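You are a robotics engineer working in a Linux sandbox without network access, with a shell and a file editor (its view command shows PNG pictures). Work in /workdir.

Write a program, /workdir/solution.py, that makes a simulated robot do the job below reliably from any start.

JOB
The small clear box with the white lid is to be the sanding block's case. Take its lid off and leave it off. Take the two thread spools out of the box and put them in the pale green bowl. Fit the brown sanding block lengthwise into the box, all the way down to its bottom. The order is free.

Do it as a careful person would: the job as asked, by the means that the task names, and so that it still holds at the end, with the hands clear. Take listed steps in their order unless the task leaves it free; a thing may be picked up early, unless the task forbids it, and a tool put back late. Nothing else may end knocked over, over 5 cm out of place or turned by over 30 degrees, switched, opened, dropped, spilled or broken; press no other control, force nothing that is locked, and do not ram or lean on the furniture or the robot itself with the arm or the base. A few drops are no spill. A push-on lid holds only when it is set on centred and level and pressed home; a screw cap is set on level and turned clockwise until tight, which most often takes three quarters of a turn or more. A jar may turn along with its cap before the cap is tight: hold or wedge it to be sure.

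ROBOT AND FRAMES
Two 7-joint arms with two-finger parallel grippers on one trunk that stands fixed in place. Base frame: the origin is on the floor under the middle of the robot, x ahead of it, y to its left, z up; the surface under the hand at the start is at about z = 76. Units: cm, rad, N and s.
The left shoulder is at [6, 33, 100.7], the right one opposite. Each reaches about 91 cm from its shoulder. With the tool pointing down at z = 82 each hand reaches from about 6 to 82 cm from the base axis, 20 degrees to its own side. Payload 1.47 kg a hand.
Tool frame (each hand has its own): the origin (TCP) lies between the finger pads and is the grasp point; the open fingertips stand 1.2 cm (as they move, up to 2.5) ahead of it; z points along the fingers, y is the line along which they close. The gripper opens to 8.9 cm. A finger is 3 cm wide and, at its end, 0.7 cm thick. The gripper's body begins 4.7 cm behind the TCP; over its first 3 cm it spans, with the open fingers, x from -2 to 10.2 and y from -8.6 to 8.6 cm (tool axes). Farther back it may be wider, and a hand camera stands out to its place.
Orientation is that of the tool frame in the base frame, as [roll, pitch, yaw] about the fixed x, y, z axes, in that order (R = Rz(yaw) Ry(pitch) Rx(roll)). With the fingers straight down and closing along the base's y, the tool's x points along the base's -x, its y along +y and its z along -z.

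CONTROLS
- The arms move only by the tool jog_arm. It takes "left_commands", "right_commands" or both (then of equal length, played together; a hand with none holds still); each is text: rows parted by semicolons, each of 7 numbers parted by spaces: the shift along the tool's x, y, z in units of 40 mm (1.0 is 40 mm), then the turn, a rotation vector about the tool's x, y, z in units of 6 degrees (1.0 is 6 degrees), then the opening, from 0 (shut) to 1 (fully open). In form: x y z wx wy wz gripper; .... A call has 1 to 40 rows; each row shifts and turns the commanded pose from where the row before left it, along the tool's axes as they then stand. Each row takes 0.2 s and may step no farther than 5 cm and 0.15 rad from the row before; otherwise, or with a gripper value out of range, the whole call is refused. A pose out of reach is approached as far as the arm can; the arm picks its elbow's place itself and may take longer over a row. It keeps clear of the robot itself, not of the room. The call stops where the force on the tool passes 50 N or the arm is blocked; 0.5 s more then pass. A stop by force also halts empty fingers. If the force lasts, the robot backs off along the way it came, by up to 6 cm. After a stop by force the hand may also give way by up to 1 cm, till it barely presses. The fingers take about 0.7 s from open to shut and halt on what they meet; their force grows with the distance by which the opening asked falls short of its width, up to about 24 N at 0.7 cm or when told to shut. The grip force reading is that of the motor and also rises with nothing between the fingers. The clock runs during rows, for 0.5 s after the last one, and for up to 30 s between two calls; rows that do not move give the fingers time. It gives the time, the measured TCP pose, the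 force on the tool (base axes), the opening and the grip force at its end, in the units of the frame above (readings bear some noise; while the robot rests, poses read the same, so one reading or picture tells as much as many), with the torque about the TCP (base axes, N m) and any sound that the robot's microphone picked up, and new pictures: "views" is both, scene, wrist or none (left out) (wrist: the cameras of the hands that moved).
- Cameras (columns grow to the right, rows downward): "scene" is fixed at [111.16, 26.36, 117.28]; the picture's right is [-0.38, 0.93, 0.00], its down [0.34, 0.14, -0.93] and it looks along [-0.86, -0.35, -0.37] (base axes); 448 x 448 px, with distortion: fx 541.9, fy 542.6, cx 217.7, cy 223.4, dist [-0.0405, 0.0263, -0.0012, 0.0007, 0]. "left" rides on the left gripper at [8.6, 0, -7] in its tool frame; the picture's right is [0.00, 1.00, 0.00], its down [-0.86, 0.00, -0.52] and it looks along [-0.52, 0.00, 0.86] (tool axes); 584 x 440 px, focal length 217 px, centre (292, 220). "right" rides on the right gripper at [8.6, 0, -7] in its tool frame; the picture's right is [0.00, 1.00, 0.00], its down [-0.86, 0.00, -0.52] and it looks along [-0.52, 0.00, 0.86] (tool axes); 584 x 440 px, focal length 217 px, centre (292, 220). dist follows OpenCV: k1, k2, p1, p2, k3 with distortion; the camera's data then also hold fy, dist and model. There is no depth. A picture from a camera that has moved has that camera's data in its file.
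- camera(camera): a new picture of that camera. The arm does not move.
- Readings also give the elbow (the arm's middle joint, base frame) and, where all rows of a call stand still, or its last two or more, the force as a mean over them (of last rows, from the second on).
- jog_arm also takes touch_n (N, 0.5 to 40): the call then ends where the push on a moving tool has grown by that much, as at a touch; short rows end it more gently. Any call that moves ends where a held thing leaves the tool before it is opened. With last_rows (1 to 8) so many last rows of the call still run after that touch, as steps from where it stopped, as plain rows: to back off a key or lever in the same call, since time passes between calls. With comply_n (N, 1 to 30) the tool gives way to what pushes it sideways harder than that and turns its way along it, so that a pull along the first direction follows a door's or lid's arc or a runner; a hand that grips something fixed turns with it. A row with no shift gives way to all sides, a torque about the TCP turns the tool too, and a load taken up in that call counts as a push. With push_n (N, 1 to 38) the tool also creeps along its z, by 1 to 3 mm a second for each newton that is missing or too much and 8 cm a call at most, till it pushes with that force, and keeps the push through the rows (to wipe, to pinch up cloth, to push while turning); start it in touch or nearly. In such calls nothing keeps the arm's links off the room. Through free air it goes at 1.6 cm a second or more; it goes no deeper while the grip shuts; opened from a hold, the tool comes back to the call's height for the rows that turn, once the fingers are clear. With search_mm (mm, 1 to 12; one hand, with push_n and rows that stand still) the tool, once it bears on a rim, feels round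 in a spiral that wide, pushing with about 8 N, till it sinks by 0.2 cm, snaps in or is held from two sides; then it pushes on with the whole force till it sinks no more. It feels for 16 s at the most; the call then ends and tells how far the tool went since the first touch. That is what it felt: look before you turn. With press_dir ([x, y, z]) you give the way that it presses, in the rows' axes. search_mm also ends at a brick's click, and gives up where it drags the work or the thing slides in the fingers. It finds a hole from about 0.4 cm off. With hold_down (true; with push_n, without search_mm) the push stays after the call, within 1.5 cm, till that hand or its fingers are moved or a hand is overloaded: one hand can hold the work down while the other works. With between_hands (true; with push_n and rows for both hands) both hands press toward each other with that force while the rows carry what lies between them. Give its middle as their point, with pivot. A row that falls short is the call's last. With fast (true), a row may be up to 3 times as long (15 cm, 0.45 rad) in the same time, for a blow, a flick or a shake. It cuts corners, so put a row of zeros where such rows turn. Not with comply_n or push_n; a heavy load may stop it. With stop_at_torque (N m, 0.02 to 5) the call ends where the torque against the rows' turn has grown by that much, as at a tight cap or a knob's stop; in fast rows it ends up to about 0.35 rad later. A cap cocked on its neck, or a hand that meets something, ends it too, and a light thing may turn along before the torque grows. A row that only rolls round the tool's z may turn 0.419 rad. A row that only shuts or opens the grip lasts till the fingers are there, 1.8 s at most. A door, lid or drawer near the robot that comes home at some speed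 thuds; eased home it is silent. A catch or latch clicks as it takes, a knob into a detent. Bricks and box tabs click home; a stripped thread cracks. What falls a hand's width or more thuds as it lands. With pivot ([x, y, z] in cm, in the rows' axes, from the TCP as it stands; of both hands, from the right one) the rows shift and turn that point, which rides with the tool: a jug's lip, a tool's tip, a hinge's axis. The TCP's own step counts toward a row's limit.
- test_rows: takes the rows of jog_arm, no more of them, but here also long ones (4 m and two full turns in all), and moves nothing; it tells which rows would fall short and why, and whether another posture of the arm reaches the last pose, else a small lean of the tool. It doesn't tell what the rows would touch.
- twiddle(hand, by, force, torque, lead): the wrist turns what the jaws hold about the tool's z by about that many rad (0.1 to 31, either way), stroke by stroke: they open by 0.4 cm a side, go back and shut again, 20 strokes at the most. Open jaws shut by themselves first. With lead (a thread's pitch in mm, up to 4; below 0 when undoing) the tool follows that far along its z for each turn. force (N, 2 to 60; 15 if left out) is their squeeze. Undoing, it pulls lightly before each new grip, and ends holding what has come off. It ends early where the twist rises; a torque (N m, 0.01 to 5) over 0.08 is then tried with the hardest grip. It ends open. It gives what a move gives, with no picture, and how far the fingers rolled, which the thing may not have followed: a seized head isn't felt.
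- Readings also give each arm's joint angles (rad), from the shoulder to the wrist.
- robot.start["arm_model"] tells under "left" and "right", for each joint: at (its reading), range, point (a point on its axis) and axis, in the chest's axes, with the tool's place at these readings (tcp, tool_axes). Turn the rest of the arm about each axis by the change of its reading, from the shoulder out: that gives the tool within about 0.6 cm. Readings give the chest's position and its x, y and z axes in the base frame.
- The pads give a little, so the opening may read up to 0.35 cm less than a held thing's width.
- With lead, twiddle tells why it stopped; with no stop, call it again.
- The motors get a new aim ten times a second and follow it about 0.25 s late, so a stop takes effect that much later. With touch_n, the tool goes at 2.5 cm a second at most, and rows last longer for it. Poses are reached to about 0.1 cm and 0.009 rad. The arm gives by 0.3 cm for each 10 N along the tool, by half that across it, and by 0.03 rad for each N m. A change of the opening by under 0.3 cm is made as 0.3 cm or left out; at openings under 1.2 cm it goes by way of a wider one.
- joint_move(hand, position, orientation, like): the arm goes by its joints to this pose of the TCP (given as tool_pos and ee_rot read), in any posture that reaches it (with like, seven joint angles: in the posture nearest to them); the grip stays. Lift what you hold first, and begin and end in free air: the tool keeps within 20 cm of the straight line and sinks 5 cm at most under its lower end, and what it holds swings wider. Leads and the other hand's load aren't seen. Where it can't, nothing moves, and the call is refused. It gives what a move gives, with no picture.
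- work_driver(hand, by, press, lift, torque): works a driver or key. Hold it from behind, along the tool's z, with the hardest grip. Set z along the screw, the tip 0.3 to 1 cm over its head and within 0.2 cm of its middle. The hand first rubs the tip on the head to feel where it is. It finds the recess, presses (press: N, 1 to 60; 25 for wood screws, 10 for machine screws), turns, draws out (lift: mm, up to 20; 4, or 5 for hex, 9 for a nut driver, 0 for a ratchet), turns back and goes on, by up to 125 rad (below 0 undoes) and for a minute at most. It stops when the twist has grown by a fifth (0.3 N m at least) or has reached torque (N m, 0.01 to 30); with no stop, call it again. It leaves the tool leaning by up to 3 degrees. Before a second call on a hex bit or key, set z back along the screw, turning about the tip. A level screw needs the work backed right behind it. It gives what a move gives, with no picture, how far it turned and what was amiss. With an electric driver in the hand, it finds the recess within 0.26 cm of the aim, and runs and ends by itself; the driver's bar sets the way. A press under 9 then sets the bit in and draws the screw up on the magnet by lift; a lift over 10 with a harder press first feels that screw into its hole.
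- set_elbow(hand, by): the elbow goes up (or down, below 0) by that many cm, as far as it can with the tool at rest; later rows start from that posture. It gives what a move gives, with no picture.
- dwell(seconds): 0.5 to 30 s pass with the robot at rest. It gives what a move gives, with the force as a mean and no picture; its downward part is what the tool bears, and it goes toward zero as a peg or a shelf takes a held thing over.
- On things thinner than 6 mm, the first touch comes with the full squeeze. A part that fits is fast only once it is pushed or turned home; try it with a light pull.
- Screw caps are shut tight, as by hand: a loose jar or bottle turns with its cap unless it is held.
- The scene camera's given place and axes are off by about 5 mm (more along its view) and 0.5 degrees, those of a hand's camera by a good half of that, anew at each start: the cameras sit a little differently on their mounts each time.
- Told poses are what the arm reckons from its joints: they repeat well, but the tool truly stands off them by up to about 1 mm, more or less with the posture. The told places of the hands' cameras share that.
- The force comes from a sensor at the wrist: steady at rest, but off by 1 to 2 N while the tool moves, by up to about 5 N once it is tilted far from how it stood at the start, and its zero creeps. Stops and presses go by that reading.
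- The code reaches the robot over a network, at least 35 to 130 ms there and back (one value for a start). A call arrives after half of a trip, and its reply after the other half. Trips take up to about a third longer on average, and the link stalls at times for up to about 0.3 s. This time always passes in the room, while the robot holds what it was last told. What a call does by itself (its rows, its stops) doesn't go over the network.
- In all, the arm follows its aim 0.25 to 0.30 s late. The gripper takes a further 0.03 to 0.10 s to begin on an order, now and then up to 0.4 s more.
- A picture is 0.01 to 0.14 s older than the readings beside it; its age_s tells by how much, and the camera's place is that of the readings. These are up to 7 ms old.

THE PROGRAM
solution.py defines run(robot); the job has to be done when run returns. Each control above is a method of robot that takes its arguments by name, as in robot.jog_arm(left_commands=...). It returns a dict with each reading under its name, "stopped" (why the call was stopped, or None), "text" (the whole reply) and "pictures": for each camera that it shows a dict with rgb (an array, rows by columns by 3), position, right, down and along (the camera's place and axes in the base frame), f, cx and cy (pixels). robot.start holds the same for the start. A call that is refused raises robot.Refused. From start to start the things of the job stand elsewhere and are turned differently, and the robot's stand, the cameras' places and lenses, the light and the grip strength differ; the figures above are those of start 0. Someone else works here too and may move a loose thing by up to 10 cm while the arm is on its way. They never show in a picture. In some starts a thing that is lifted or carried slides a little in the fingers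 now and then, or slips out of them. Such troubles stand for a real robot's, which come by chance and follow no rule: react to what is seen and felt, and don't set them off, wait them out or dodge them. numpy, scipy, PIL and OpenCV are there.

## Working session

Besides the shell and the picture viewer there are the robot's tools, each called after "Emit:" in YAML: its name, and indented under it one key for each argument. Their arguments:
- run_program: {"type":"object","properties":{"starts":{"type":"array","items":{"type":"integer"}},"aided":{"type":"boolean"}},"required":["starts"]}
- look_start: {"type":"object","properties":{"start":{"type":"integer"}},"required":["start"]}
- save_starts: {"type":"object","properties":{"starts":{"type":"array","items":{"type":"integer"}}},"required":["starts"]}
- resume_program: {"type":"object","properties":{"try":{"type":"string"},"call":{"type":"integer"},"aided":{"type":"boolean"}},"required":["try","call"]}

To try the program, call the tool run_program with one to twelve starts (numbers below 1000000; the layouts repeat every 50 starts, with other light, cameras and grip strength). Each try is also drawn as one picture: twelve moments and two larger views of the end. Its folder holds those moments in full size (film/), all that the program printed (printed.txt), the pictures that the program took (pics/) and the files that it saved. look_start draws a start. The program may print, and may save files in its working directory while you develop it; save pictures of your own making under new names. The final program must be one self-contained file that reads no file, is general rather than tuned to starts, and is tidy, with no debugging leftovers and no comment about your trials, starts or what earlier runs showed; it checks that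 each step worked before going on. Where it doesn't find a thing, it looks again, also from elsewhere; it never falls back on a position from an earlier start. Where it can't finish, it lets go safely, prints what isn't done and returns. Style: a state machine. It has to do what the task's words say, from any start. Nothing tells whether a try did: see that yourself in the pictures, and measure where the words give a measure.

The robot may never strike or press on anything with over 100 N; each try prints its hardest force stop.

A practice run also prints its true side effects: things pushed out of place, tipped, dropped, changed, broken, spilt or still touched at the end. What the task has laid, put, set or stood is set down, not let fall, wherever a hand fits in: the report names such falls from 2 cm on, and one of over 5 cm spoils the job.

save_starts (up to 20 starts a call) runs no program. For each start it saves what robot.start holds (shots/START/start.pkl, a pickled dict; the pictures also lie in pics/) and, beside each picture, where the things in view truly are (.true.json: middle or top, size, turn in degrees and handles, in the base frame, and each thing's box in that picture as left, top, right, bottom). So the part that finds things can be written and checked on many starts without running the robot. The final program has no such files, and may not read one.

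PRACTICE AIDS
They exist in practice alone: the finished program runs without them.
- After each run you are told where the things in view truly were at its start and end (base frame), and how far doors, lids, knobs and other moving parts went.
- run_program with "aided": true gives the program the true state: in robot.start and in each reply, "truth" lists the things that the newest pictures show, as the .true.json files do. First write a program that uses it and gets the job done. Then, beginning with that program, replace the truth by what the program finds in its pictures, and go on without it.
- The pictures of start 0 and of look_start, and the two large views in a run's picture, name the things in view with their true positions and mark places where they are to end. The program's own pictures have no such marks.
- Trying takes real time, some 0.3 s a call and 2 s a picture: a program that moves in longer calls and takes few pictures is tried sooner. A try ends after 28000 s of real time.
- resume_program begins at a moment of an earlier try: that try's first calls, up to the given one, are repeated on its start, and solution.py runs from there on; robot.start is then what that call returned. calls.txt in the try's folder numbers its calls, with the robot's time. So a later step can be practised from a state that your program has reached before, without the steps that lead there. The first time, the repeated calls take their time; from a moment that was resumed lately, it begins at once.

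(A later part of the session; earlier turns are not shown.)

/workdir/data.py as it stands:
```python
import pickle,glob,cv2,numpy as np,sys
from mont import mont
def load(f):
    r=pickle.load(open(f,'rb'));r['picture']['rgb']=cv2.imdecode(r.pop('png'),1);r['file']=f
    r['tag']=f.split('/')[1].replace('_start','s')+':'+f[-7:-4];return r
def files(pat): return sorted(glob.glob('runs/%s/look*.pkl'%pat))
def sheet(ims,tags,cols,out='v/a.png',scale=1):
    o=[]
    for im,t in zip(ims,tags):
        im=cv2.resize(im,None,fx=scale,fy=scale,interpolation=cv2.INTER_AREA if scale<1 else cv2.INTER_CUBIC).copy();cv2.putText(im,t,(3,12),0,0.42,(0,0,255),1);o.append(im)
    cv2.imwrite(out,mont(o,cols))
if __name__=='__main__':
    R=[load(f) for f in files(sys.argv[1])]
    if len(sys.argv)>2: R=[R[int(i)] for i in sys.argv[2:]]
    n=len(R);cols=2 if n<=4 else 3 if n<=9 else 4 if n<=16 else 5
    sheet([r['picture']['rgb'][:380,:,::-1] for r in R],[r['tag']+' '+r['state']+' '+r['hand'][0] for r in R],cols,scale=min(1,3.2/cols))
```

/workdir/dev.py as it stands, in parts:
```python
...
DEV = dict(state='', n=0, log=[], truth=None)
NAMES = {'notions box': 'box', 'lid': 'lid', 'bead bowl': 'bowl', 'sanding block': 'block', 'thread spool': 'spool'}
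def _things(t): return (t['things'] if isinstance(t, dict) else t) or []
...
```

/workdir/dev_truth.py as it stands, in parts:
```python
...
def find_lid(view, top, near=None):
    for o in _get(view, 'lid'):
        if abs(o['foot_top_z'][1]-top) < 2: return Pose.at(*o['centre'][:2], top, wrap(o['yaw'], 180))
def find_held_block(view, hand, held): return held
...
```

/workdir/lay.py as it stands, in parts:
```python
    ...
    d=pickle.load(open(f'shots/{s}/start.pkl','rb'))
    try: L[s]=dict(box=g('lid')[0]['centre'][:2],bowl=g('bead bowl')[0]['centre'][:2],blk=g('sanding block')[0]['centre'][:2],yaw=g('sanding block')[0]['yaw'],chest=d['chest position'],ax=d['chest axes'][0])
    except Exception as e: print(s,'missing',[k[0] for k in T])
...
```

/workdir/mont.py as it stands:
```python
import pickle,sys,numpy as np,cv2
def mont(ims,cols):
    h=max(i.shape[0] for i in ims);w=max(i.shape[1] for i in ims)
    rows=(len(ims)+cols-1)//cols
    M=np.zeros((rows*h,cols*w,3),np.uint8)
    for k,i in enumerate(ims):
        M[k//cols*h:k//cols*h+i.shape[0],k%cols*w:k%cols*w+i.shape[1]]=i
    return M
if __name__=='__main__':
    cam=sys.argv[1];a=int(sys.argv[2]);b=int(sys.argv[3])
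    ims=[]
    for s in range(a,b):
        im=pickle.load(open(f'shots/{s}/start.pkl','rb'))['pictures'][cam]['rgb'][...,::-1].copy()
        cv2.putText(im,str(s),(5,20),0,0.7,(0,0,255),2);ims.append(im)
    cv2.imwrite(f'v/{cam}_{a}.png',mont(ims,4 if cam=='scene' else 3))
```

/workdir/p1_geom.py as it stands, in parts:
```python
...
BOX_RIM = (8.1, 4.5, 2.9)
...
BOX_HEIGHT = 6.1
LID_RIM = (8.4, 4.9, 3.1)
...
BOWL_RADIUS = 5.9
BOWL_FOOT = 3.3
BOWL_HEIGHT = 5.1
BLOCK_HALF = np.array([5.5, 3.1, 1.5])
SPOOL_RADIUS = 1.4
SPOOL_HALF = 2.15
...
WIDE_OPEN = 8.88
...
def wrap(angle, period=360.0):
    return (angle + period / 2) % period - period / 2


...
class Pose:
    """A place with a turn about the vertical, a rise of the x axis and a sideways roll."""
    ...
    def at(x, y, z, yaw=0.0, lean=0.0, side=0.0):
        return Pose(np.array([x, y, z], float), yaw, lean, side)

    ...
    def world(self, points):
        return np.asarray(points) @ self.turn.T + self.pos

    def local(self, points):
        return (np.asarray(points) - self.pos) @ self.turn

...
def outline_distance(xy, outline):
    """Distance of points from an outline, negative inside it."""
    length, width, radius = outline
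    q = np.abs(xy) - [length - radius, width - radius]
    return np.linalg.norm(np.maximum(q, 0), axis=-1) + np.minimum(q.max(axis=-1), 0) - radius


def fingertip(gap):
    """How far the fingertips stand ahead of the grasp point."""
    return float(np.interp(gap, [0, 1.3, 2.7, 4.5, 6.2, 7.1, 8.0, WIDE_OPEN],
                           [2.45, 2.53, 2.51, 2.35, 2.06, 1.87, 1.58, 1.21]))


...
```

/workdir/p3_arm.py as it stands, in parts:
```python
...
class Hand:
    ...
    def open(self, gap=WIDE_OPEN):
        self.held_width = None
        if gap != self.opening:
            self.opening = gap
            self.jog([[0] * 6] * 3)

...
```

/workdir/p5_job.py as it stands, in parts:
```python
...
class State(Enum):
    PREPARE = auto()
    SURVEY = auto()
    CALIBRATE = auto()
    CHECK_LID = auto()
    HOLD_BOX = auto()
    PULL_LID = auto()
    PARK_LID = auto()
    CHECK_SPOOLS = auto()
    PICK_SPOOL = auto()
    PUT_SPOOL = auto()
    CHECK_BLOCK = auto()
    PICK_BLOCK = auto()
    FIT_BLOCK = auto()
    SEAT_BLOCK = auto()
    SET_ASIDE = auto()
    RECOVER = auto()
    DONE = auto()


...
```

```bash
cd /workdir; cat > c1.py <<'EOF'
from data import *
np.set_printoptions(precision=3,suppress=True,linewidth=200)
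def proj(p,P):
    d=(np.array(P,float)-p['position'])@np.array([p['right'],p['down'],p['along']]).T
    return d[:,:2]/d[:,2:]*p['f']+[p['cx'],p['cy']]
def col(r,P):
    im=cv2.GaussianBlur(r['picture']['rgb'].astype(np.float32),(0,0),1.2);uv=proj(r['picture'],P).round().astype(int)
    ok=(uv[:,0]>0)&(uv[:,0]<584)&(uv[:,1]>0)&(uv[:,1]<240)
    if ok.sum()<len(P)*.15: return None
    c=np.log(im[uv[ok,1],uv[ok,0]]+4);return np.c_[c[:,1],c[:,0]-c[:,1],c[:,2]-c[:,1]]
for d in sorted(glob.glob('runs/016*'))[:6]:
    print(d)
    for f in files(d.split('/')[1]):
        r=load(f)
        if r['state'] not in('SURVEY','CALIBRATE','CHECK_LID','CHECK_BLOCK') or 'box' not in r['things'] or int(f[-7:-4])>22: continue
        b=r['things']['box'];G=np.array([(x,y,76) for x in np.arange(b[0]-17,b[0]+9,1.) for y in np.arange(-60,60,1.)])
        for k,v in r['things'].items(): G=G[np.hypot(*(G[:,:2]-v[:2]).T)>12]
        c=col(r,G)
        if c is None: continue
        t=np.median(c,0);s='%s %s table %s iqr %s'%(r['tag'][-3:],r['hand'][0],t,np.subtract(*np.percentile(c,[90,10],0)))
        for o in r['truth']:
            if o['name']=='thread spool' or r['state']=='CALIBRATE':continue
            z=o['foot_top_z'][1] if o['name'] in('lid','sanding block') else 79
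            c=col(r,[(o['centre'][0]+i,o['centre'][1]+j,z) for i in(-2.2,0,2.2) for j in (-2.2,2.2)])
            if c is not None and (o['name']!='notions box' or int(f[-7:-4])>6): s+=' %s%s'%(o['name'][-4:],(np.median(c,0)-t).round(2))
        print(s)
EOF
python c1.py
```

```text
runs/016_start1
001 l table [5.136 0.032 0.056] iqr [0.245 0.018 0.014]
002 r table [4.92  0.053 0.026] iqr [0.226 0.017 0.014]
003 l table [5.123 0.031 0.053] iqr [0.078 0.012 0.015] lock[-0.31  0.22 -0.41] lid[-0.02 -0.02 -0.07]
008 l table [5.151 0.032 0.053] iqr [0.072 0.012 0.015]  box[-0.28 -0.01 -0.03] lock[-0.34  0.22 -0.42] lid[ 0.14 -0.03 -0.07]
021 l table [5.185 0.028 0.056] iqr [0.215 0.017 0.012]  box[-0.2  -0.02 -0.03] bowl[-0.61 -0.02 -0.15] lock[-0.5   0.23 -0.41] lid[ 0.07 -0.02 -0.07]
runs/016_start13
001 l table [ 5.092  0.055 -0.   ] iqr [0.247 0.013 0.012]
002 r table [4.826 0.052 0.027] iqr [0.17  0.01  0.014]
003 l table [ 5.068  0.055 -0.   ] iqr [0.125 0.008 0.011] bowl[-0.27 -0.12 -0.08] lock[-0.2   0.22 -0.45] lid[ 0.   -0.02 -0.07]
008 l table [5.154 0.054 0.   ] iqr [0.183 0.011 0.012]  box[-0.29 -0.01 -0.04] bowl[-0.22 -0.12 -0.08] lock[-0.21  0.22 -0.45] lid[ 0.11 -0.02 -0.07]
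runs/016_start20
001 l table [5.124 0.04  0.053] iqr [0.259 0.011 0.014]
002 r table [4.874 0.044 0.016] iqr [0.326 0.021 0.021]
003 l table [5.017 0.041 0.05 ] iqr [0.101 0.011 0.013] bowl[-0.4  -0.11 -0.09] lock[-0.24  0.21 -0.41] lid[-0.03 -0.02 -0.07]
008 l table [5.048 0.04  0.05 ] iqr [0.12  0.011 0.014]  box[-0.28 -0.02 -0.03] bowl[-0.4  -0.11 -0.09] lock[-0.22  0.21 -0.42] lid[ 0.15 -0.02 -0.07]
runs/016_start24
002 r table [4.994 0.077 0.018] iqr [0.215 0.011 0.024]
003 l table [5.169 0.068 0.024] iqr [0.145 0.008 0.011] bowl[-0.1  -0.1  -0.06] lock[-0.38  0.23 -0.43] lid[-0.04 -0.02 -0.08]
008 l table [5.129 0.068 0.025] iqr [0.153 0.009 0.011]  box[-0.28 -0.01 -0.04] bowl[ 0.01 -0.1  -0.06] lock[-0.32  0.22 -0.44] lid[ 0.12 -0.02 -0.07]
020 l table [5.166 0.069 0.024] iqr [0.169 0.008 0.013]  box[-0.13 -0.02 -0.02] bowl[-0.52  0.04 -0.34] lock[-0.48  0.25 -0.44] lid[ 0.18 -0.03 -0.06]
runs/016_start3
001 l table [5.231 0.053 0.07 ] iqr [0.136 0.009 0.012]
002 r table [5.066 0.014 0.046] iqr [0.21  0.015 0.018]
003 l table [5.124 0.054 0.066] iqr [0.091 0.01  0.013] lock[-0.16  0.2  -0.41] lid[-0.03 -0.03 -0.07]
008 l table [5.067 0.054 0.067] iqr [0.106 0.012 0.013]  box[-0.24 -0.01 -0.03] lock[-0.13  0.21 -0.42] lid[ 0.16 -0.03 -0.07]
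runs/016_start31
001 l table [4.996 0.04  0.02 ] iqr [0.259 0.018 0.02 ]
002 r table [5.111 0.058 0.005] iqr [0.329 0.028 0.04 ]
003 l table [4.991 0.042 0.018] iqr [0.155 0.009 0.011] bowl[-0.16 -0.11 -0.08] lock[-0.28  0.21 -0.42] lid[-0.02 -0.02 -0.08]
008 l table [5.038 0.041 0.018] iqr [0.158 0.011 0.016]  box[-0.31 -0.01 -0.04] bowl[-0.   -0.11 -0.06] lock[-0.25  0.21 -0.42] lid[ 0.09 -0.02 -0.07]
022 r table [5.292 0.048 0.021] iqr [0.041 0.01  0.012]  box[-0.33 -0.01 -0.04] bowl[-0.58  0.13 -0.66] lock[-0.56  0.25 -0.45] lid[-0.04 -0.02 -0.08]
```

```bash
cd /workdir; cat > c2.py <<'EOF'
from data import *
ims=[];tags=[]
def pick(run,state,k):
    F=[f for f in files(run) if pickle.load(open(f,'rb'))['state']==state];return load(F[k])
for r in (pick('016_start31','FIT_BLOCK',0),pick('016_start20','FIT_BLOCK',0),pick('016_start13','CHECK_LID',1),pick('016_start9','FIT_BLOCK',1)):
    rgb=r['picture']['rgb'];c=np.log(cv2.GaussianBlur(rgb.astype(np.float32),(0,0),1.2)+4)
    b=c[...,2]-c[...,1];b-=np.median(b[:150])
    L=np.log(cv2.GaussianBlur(rgb.astype(np.float32).mean(2),(0,0),.8)+4);H=L-cv2.GaussianBlur(L,(0,0),3)
    g=lambda x:cv2.cvtColor(np.clip(x,0,255).astype(np.uint8),cv2.COLOR_GRAY2BGR)
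    ims+=[rgb[:280,:,::-1],g(200+b*2500)[:280],g(128+H*1500)[:280]];tags+=[r['tag']]*3
sheet(ims,tags,3)
EOF
python c2.py
```

```text
(no output)
```

View /workdir/v/a.png

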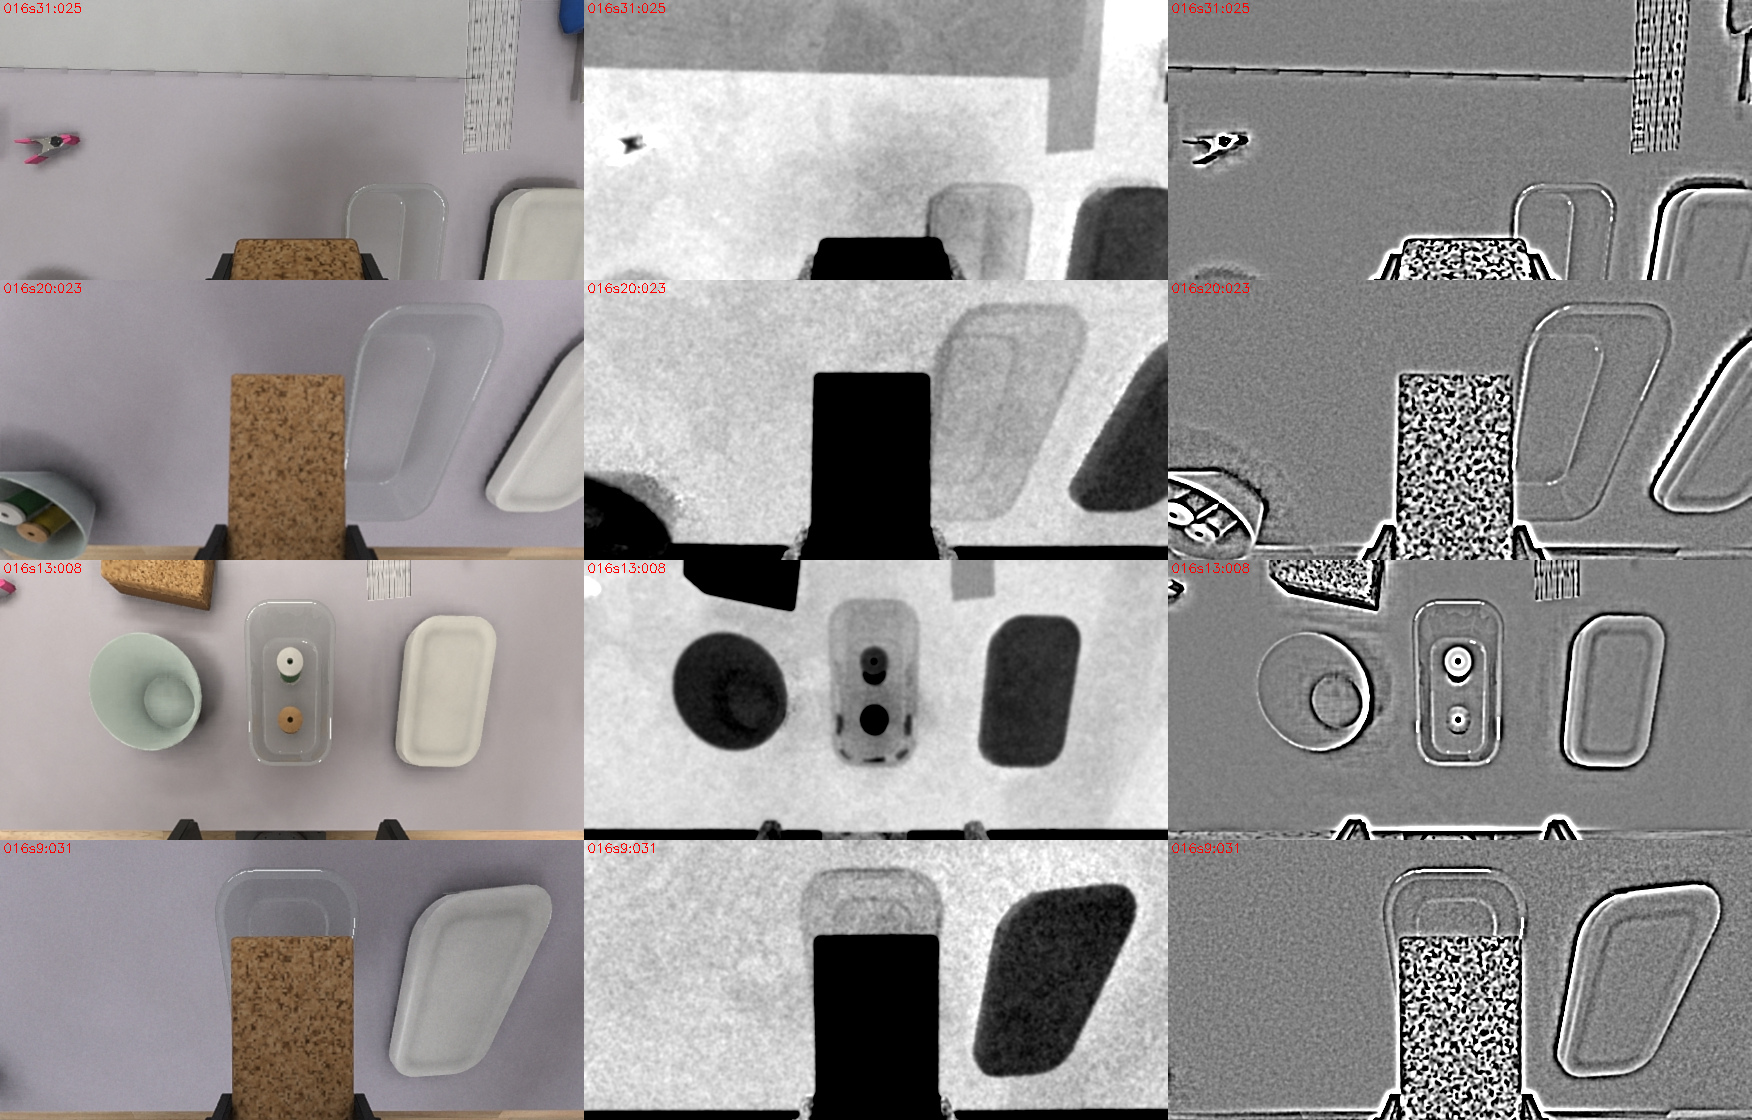

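```bash
cd /workdir; cat > c3.py <<'EOF'
from data import *
exec(open('p1_geom.py').read())
def proj(p,P):
    d=(np.array(P,float)-p['position'])@np.array([p['right'],p['down'],p['along']]).T
    return d[:,:2]/d[:,2:]*p['f']+[p['cx'],p['cy']]
ims=[];tags=[]
for run,i in (('016_start1',1),('016_start3',2),('016_start13',1),('016_start20',2)):
    r=load(files(run)[i]);P=Pose.at(*r['pose']);g=r['gap'];e=fingertip(g)
    im=cv2.resize((255*(r['picture']['rgb'][220:400,120:464,::-1]/255)**.6).astype(np.uint8),None,fx=2.5,fy=2.5,interpolation=cv2.INTER_CUBIC)
    for s in(-1,1):
        uv=(proj(r['picture'],P.world([(-1.5,s*g/2,3.6-e),(-1.5,s*g/2,-e),(1.5,s*g/2,-e),(1.5,s*(g/2+.7),-e),(1.5,s*(g/2+.7),3.6-e)]))-[120,220])*2.5
        cv2.polylines(im,[(uv*16).astype(np.int32)],False,(0,0,255),1,cv2.LINE_AA,4)
    ims.append(im);tags.append(r['tag'])
sheet(ims,tags,2)
EOF
python c3.py
```

```text
(no output)
```

View /workdir/v/a.png

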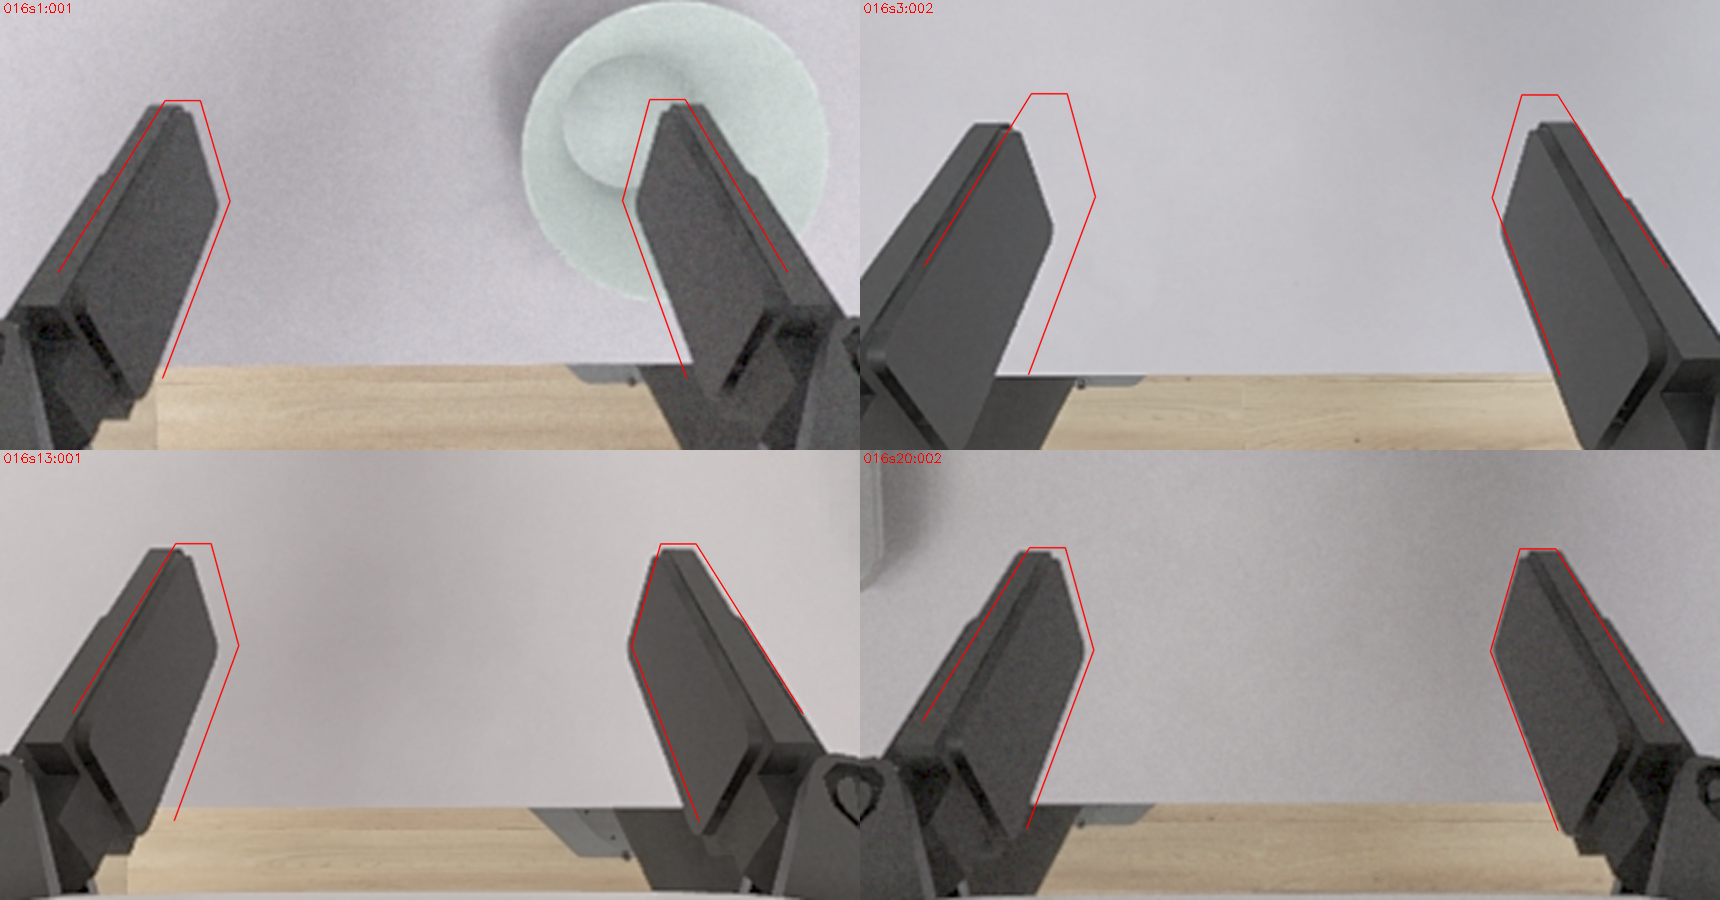

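```bash
cd /workdir; cat > p2_see.py <<'EOF'
# ------------------------------------------------------------------------------ vision

def ramp(values, zero, one):
    return np.clip((values - zero) / (one - zero), 0, 1)


def ring(outline, z):
    """Points round an outline at a height."""
    length, width, radius = outline
    angles = np.radians(np.arange(0, 360, 15) + 7.5)
    round_ = np.c_[np.cos(angles), np.sin(angles)]
    xy = np.sign(round_) * [length - radius, width - radius] + radius * round_ * 1.006
    return np.c_[xy, np.full(len(xy), z)]


def circle(radius, z):
    return ring((radius, radius, radius), z)


HULLS = {
    'box': np.r_[ring(BOX_RIM, BOX_HEIGHT - 0.1), ring(BOX_FOOT, 0.2)],
    'lid': np.r_[ring(LID_RIM, -0.15), ring(LID_RIM, -0.9)],
    'bowl': np.r_[circle(BOWL_RADIUS, BOWL_HEIGHT), circle(BOWL_FOOT, 0)],
    'block': BLOCK_HALF * list(product((-1, 1), repeat=3)),
    'spool': np.r_[circle(SPOOL_RADIUS, -SPOOL_HALF), circle(SPOOL_RADIUS, SPOOL_HALF)],
    'fingertip': np.array(list(product((-1.45, 1.45), (-0.38, 0.38), (0, 2.2)))),
}
X, Y, Z, YAW, LEAN, SIDE = range(6)


class View:
    """A hand camera's picture. Its colours are log ratios to green, less those of the table."""

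    def __init__(self, picture, hand, gap, camera_error, table_colour):
        self.hand = hand
        self.eye = np.asarray(picture['position']) + hand.turn @ camera_error
        self.axes = np.array([picture['right'], picture['down'], picture['along']])
        self.focal = picture['f']
        self.middle = np.array([picture['cx'], picture['cy']])
        logs = np.log(cv2.GaussianBlur(picture['rgb'].astype(np.float32), (0, 0), 1.0) + 2)
        self.light = logs[..., 1]
        self.hidden = np.zeros(self.light.shape, np.uint8)
        self.hide_hand(gap)
        colour = logs[..., ::2] - logs[..., 1:2]
        self.table_colour = self.commonest(colour) if table_colour is None else table_colour
        self.red, self.blue = cv2.split((colour - self.table_colour).astype(np.float32))

    def commonest(self, colour):
        values = cv2.blur(colour, (5, 5))[self.hidden == 0]
        edges = np.arange(-0.4, 0.4, 0.004)
        counts = cv2.GaussianBlur(np.histogram2d(*values.T, bins=[edges, edges])[0], (0, 0), 1.5)
        peak = edges[list(np.unravel_index(counts.argmax(), counts.shape))] + 0.002
        return values[np.abs(values - peak).max(axis=1) < 0.015].mean(axis=0)

    def hide(self, points):
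        """Leave a convex body's part of the picture out of all fits."""
        cv2.fillConvexPoly(self.hidden, cv2.convexHull(self.project(points).astype(np.int32)), 1)

    def hide_hand(self, gap):
        tip = -fingertip(gap)
        finger = [(-0.2, tip - 0.2), (1.1, tip - 0.2), (-0.2, tip + 5), (1.8, tip + 5)]
        links = [(-0.2, tip + 3.6), (2.2, tip + 3.6), (-0.2, 6), (7, 6)]
        for sign, part in product((-1, 1), (finger, links)):
            self.hide(self.hand.world([(x, sign * (gap / 2 + y), z)
                                       for y, z in part for x in (-1.75, 1.75)]))
        self.hide(self.hand.world(list(product((-3, 3), (-9, 9), (3.0, 6)))))

    def project(self, points):
        seen = (np.asarray(points) - self.eye) @ self.axes.T
        return self.middle + self.focal * seen[..., :2] / np.maximum(seen[..., 2:], 0.5)

    def rays(self, pixels):
        flat = (np.asarray(pixels) - self.middle) / self.focal
        return flat @ self.axes[:2] + self.axes[2]

    def on_level(self, pixels, z):
        rays = self.rays(pixels)
        return self.eye + rays * (z - self.eye[2]) / np.minimum(rays[..., 2:], -0.05)

    def masked(self, image):
        return np.where(self.hidden, np.nan, image).astype(np.float32)

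    def sample(self, image, points):
        return sample(image, self.project(points))

    def likeness(self, colour):
        """How much each pixel looks like a colour, from 0 to 1, and NaN where it is hidden."""
        red, blue = self.red, self.blue
        if colour == 'brown':
            image = ramp(blue, -0.12, -0.32) * ramp(red, 0.0, 0.08)
        elif colour == 'white':
            image = ramp(blue, -0.033, -0.058) * ramp(blue, -0.2, -0.14) * ramp(red, -0.085, -0.05)
        elif colour == 'pale green':
            image = ramp(red, -0.03, -0.085)
        elif colour == 'green':
            image = ramp(red, -0.15, -0.28)
        elif colour == 'not table':
            image = ramp(blue, -0.004, -0.03)
        else:
            image = ramp(blue, -0.008, -0.022) * ramp(blue, -0.068, -0.052)
        return self.masked(image)

    @cached_property
    def clutter(self):
        tint = np.hypot(cv2.blur(self.red, (3, 3)), cv2.blur(self.blue, (3, 3))) / 0.04
        grain = np.abs(self.light - cv2.GaussianBlur(self.light, (0, 0), 2)) / 0.04
        return self.masked(cv2.dilate(np.maximum(tint, grain), np.ones((3, 3))))

    def is_bare(self, points):
        return bool((self.sample(self.clutter, points) < 1).all())


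def sample(image, pixels):
    grid = np.asarray(pixels, np.float32)
    values = cv2.remap(image, grid.reshape(len(grid), -1, 2), None, cv2.INTER_LINEAR,
                       borderMode=cv2.BORDER_CONSTANT, borderValue=math.nan)
    return values.reshape(grid.shape[:-1])


def mean_seen(values, otherwise=0.0):
    seen = values[np.isfinite(values)]
    return float(seen.mean()) if len(seen) else otherwise


@dataclass(frozen=True)
class Match:
    pose: Pose
    shown: float   # share of the silhouette that is in sight
    edged: float   # share of that part which lies on an edge in the picture


def silhouette(view, hull, pose, count=96):
    """Points along a convex body's silhouette, in its own frame, with their outward normals."""
    pixels = view.project(pose.world(hull))
    corners = cv2.convexHull(pixels.astype(np.float32), returnPoints=False).ravel()
    nexts = np.roll(corners, -1)
    sides = pixels[nexts] - pixels[corners]
    lengths = np.linalg.norm(sides, axis=1) + 1e-6
    along = (np.arange(count) + 0.5) / count * lengths.sum()
    side = np.searchsorted(np.cumsum(lengths), along)
    left = ((np.cumsum(lengths)[side] - along) / lengths[side])[:, None]
    normals = (sides[:, ::-1] * [1, -1] / lengths[:, None])[side]
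    return hull[corners[side]] * left + hull[nexts[side]] * (1 - left), normals


def find_edges(image, pixels, normals, reach):
    """Where the image falls most along each normal: offsets, and falls or NaN if hidden."""
    steps = np.arange(-reach - 4, reach + 5)
    profile = sample(image, pixels[:, None] + normals[:, None] * steps[:, None])
    kernel = np.array([0.5, 1, 1, 0, -1, -1, -0.5]) / 2.5
    falls = np.lib.stride_tricks.sliding_window_view(profile, 7, axis=1) @ kernel
    hidden = np.isnan(falls[:, reach + 1])
    falls = np.nan_to_num(falls).clip(0)
    nearness = 1 - 0.3 * np.abs(steps[4:-4]) / reach
    best = (falls[:, 1:-1] * nearness).argmax(axis=1) + 1
    before, peak, after = (falls[np.arange(len(best)), best + k] for k in (-1, 0, 1))
    fine = 0.5 * (after - before) / np.maximum(2 * peak - before - after, 1e-3)
    return best - reach - 1 + fine.clip(-1, 1), np.where(hidden, np.nan, peak)


def fit(view, hull, image, pose, free, reach=1.5, frame=None):
    """Move a body's free coordinates until its silhouette lies on the edges of the image."""
    def placed(values):
        return Pose.at(*values) if frame is None else frame * Pose.at(*values)

    values = np.array([*pose.pos, pose.yaw, pose.lean, pose.side])
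    nudges = np.diag([0.1, 0.1, 0.1, 1, 1, 1])[list(free)]
    scale = view.focal / np.linalg.norm(placed(values).pos - view.eye)
    for span in (reach, reach, 0.6 * reach, 0.4 * reach, 0.3, 0.25):
        span = int(np.clip(span * scale, 2, 45))
        points, normals = silhouette(view, hull, placed(values))
        pixels = view.project(placed(values).world(points))
        offsets, falls = find_edges(image, pixels, normals, span)
        slopes = np.array([((view.project(placed(values + nudge).world(points)) - pixels)
                            * normals).sum(axis=1) for nudge in nudges])
        change = np.zeros(len(free))
        for softness in (1.0, 0.4, 0.25):
            misses = (offsets - change @ slopes) / max(1.0, softness * span)
            weighted = slopes * np.nan_to_num(falls) ** 2 / (1 + misses ** 2) ** 2
            change = np.linalg.solve(weighted @ slopes.T + 0.02 * np.eye(len(free)),
                                     weighted @ offsets)
        values += change.clip(-25, 25) @ nudges
    points, normals = silhouette(view, hull, placed(values))
    _, falls = find_edges(image, view.project(placed(values).world(points)), normals,
                          max(1, round(0.15 * scale)))
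    shown = np.isfinite(falls)
    return Match(Pose.at(*values), shown.mean(), mean_seen(ramp(falls, 0.15, 0.45)))


def filled(view, hull, image, pose):
    """The mean of an image over a body's silhouette."""
    pixels = view.project(pose.world(silhouette(view, hull, pose, 32)[0]))
    middle = pixels.mean(axis=0)
    return mean_seen(sample(image, middle + (pixels - middle) * np.c_[[0.4, 0.65, 0.85]][..., None]))


def search(view, image, outline, z, most=4):
    """Poses on a level where an outline is best filled by the image and stands out from it."""
    cell, corner = 0.5, np.array([28.0, -70.0])
    xy = np.stack(np.meshgrid(np.arange(140), np.arange(280), indexing='ij'), -1) * cell + corner
    level = np.nan_to_num(view.sample(image, np.dstack([xy, np.full(xy.shape[:2], z)])), nan=0.35)
    span = np.arange(-22, 23) * cell
    around = np.stack(np.meshgrid(span, span, [0], indexing='ij'), -1)[:, :, 0]
    yaws = [0] if outline[0] == outline[2] else range(-90, 90, 15)
    scores = []
    for yaw in yaws:
        distance = outline_distance(Pose.at(0, 0, 0, yaw).local(around)[..., :2], outline)
        inside, border = distance < 0, (distance > 0) & (distance < 2)
        scores.append(cv2.filter2D(level, -1, inside / inside.sum() - border / border.sum()))
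    score, turn = np.max(scores, axis=0), np.argmax(scores, axis=0)
    poses = []
    while len(poses) < most and score.max() > 0.2:
        cell_at = np.unravel_index(score.argmax(), score.shape)
        poses.append(Pose.at(*xy[cell_at], z, yaws[turn[cell_at]]))
        score[np.linalg.norm(xy - xy[cell_at], axis=2) < 5] = 0
    return poses


def best_match(matches, shown=0.3, edged=0.55):
    good = [match for match in matches if match.shown > shown and match.edged > edged]
    return max(good, key=lambda match: match.edged + 0.3 * match.shown).pose if good else None


def find_camera_error(view):
    """How far the camera is from its told place, in the hand's frame, by the open fingertips."""
    brightness = np.exp(view.light)
    dark = ramp(brightness / cv2.dilate(brightness, np.ones((31, 31))), 0.85, 0.35)
    tips = np.array([(0, sign * (WIDE_OPEN / 2 + FINGER_Y), -fingertip(WIDE_OPEN))
                     for sign in (-1, 1)]) + FINGER_OFF
    rays = []
    for tip in tips:
        matches = [fit(view, HULLS['fingertip'], dark, Pose(tip + [x, y, 0]), (X, Y), 0.6, view.hand)
                   for x, y in product((-0.6, 0, 0.6), repeat=2)]
        pose = best_match(matches, edged=0.4)
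        if pose is None:
            return None
        rays.append(pose.pos - view.hand.local(view.eye))
    across = [np.eye(3) - np.outer(ray, ray) / (ray @ ray) for ray in rays]
    eye = np.linalg.solve(sum(across), sum(a @ tip for a, tip in zip(across, tips)))
    error = eye - view.hand.local(view.eye)
    return error if np.linalg.norm(error) < 2 else None
FINGER_Y = 0.5; FINGER_OFF = np.zeros(3)
BOX_FOOT = (6.2, 3.4, 2.2)
EOF
cat > ev.py <<'EOF'
from data import *
import time
exec(open('p1_geom.py').read()+open('p2_see.py').read())
np.set_printoptions(precision=2,suppress=True,linewidth=200)
NAMES={'notions box':'box','lid':'lid','bead bowl':'bowl','sanding block':'block','thread spool':'spool'}
def truth(r,n):
    out=[]
    for o in r['truth']:
        if NAMES[o['name']]==n:
            z={'lid':o['foot_top_z'][1],'box':76,'bowl':76}.get(n,o['centre'][2])
            out.append(Pose.at(*o['centre'][:2],z,wrap(o['yaw'],180),o['tilt']))
    return out
def views(run,states=None):
    R=[load(f) for f in files(run)];err={};col={}
    for r in R:
        if r['state']=='CALIBRATE':
            v=View(r['picture'],Pose.at(*r['pose']),r['gap'],np.zeros(3),None);col[r['hand']]=v.table_colour;e=find_camera_error(v)
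            if e is not None: err[r['hand']]=e
    for r in R:
        if states and r['state'] not in states: continue
        v=View(r['picture'],Pose.at(*r['pose']),r['gap'],err[r['hand']],col[r['hand']]);v.err=err[r['hand']]
        r['things']={k:Pose.at(*p) for k,p in r['things'].items()}
        yield r,v
def runs(pat): return [d.split('/')[1] for p in pat.split(',') for d in sorted(glob.glob('runs/'+p))]
def draw(r,v,items,rows=380):
    im=r['picture']['rgb'][...,::-1].copy()
    c,_=cv2.findContours(v.hidden,cv2.RETR_LIST,cv2.CHAIN_APPROX_NONE);cv2.drawContours(im,c,-1,(255,128,0),1)
    for hull,pose,colr in items:
        if pose is None: continue
        uv=cv2.convexHull((v.project(pose.world(HULLS[hull]))*16).astype(np.int32))
        cv2.polylines(im,[uv],True,colr,1,cv2.LINE_AA,4)
    return im[:rows]
EOF
cat > c4.py <<'EOF'
from ev import *
# residual camera offset, in the hand frame, from free 4-dof fits of the block lying on the table; sizes of the others
E=[];ims=[];tags=[];S={}
for run in runs('016*'):
    for r,v in views(run):
        if r['state']=='CALIBRATE': print(r['tag'],v.err,v.table_colour.round(3))
        if r['state']=='PICK_BLOCK':
            t=truth(r,'block')[0];m=fit(v,HULLS['block'],v.likeness('brown'),t,(X,Y,Z,YAW))
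            if m.shown>.6: E.append([*(m.pose.pos-t.pos)@v.hand.turn,m.pose.yaw-t.yaw,m.edged,v.hand.pos[2]])
        if r['state'] in('CHECK_LID','HOLD_BOX','CHECK_SPOOLS','PICK_SPOOL'):
            for n,c in(('lid','white'),('box','not table'),('bowl','pale green')):
                for t in truth(r,n):
                    if n=='box' and int(r['tag'][-3:])<8: continue
                    m=fit(v,HULLS[n],v.likeness(c),t,(X,Y,Z,YAW),.8)
                    if m.shown>.9: S.setdefault((n,round(t.pos[2]),r['state']),[]).append([*(m.pose.pos-t.pos),m.edged])
E=np.array(E);print(E[E[:,5]>83].mean(0),E[E[:,5]>83].std(0),E[E[:,5]<83].mean(0),E[E[:,5]<83].std(0))
for k,s in sorted(S.items()): print(k,len(s),np.mean(s,0),np.std(s,0),np.min(s,0)[3].round(2))
EOF
time python c4.py
```

```text
Traceback (most recent call last):
  File "/workdir/c4.py", line 1, in <module>
    from ev import *
  File "/workdir/ev.py", line 3, in <module>
    exec(open('p1_geom.py').read()+open('p2_see.py').read())
    ~~~~^^^^^^^^^^^^^^^^^^^^^^^^^^^^^^^^^^^^^^^^^^^^^^^^^^^^
  File "<string>", line 164, in <module>
NameError: name 'BOX_FOOT' is not defined. Did you mean: 'BOWL_FOOT'?

real	0m0.499s
user	0m0.514s
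sys	0m0.060s
```

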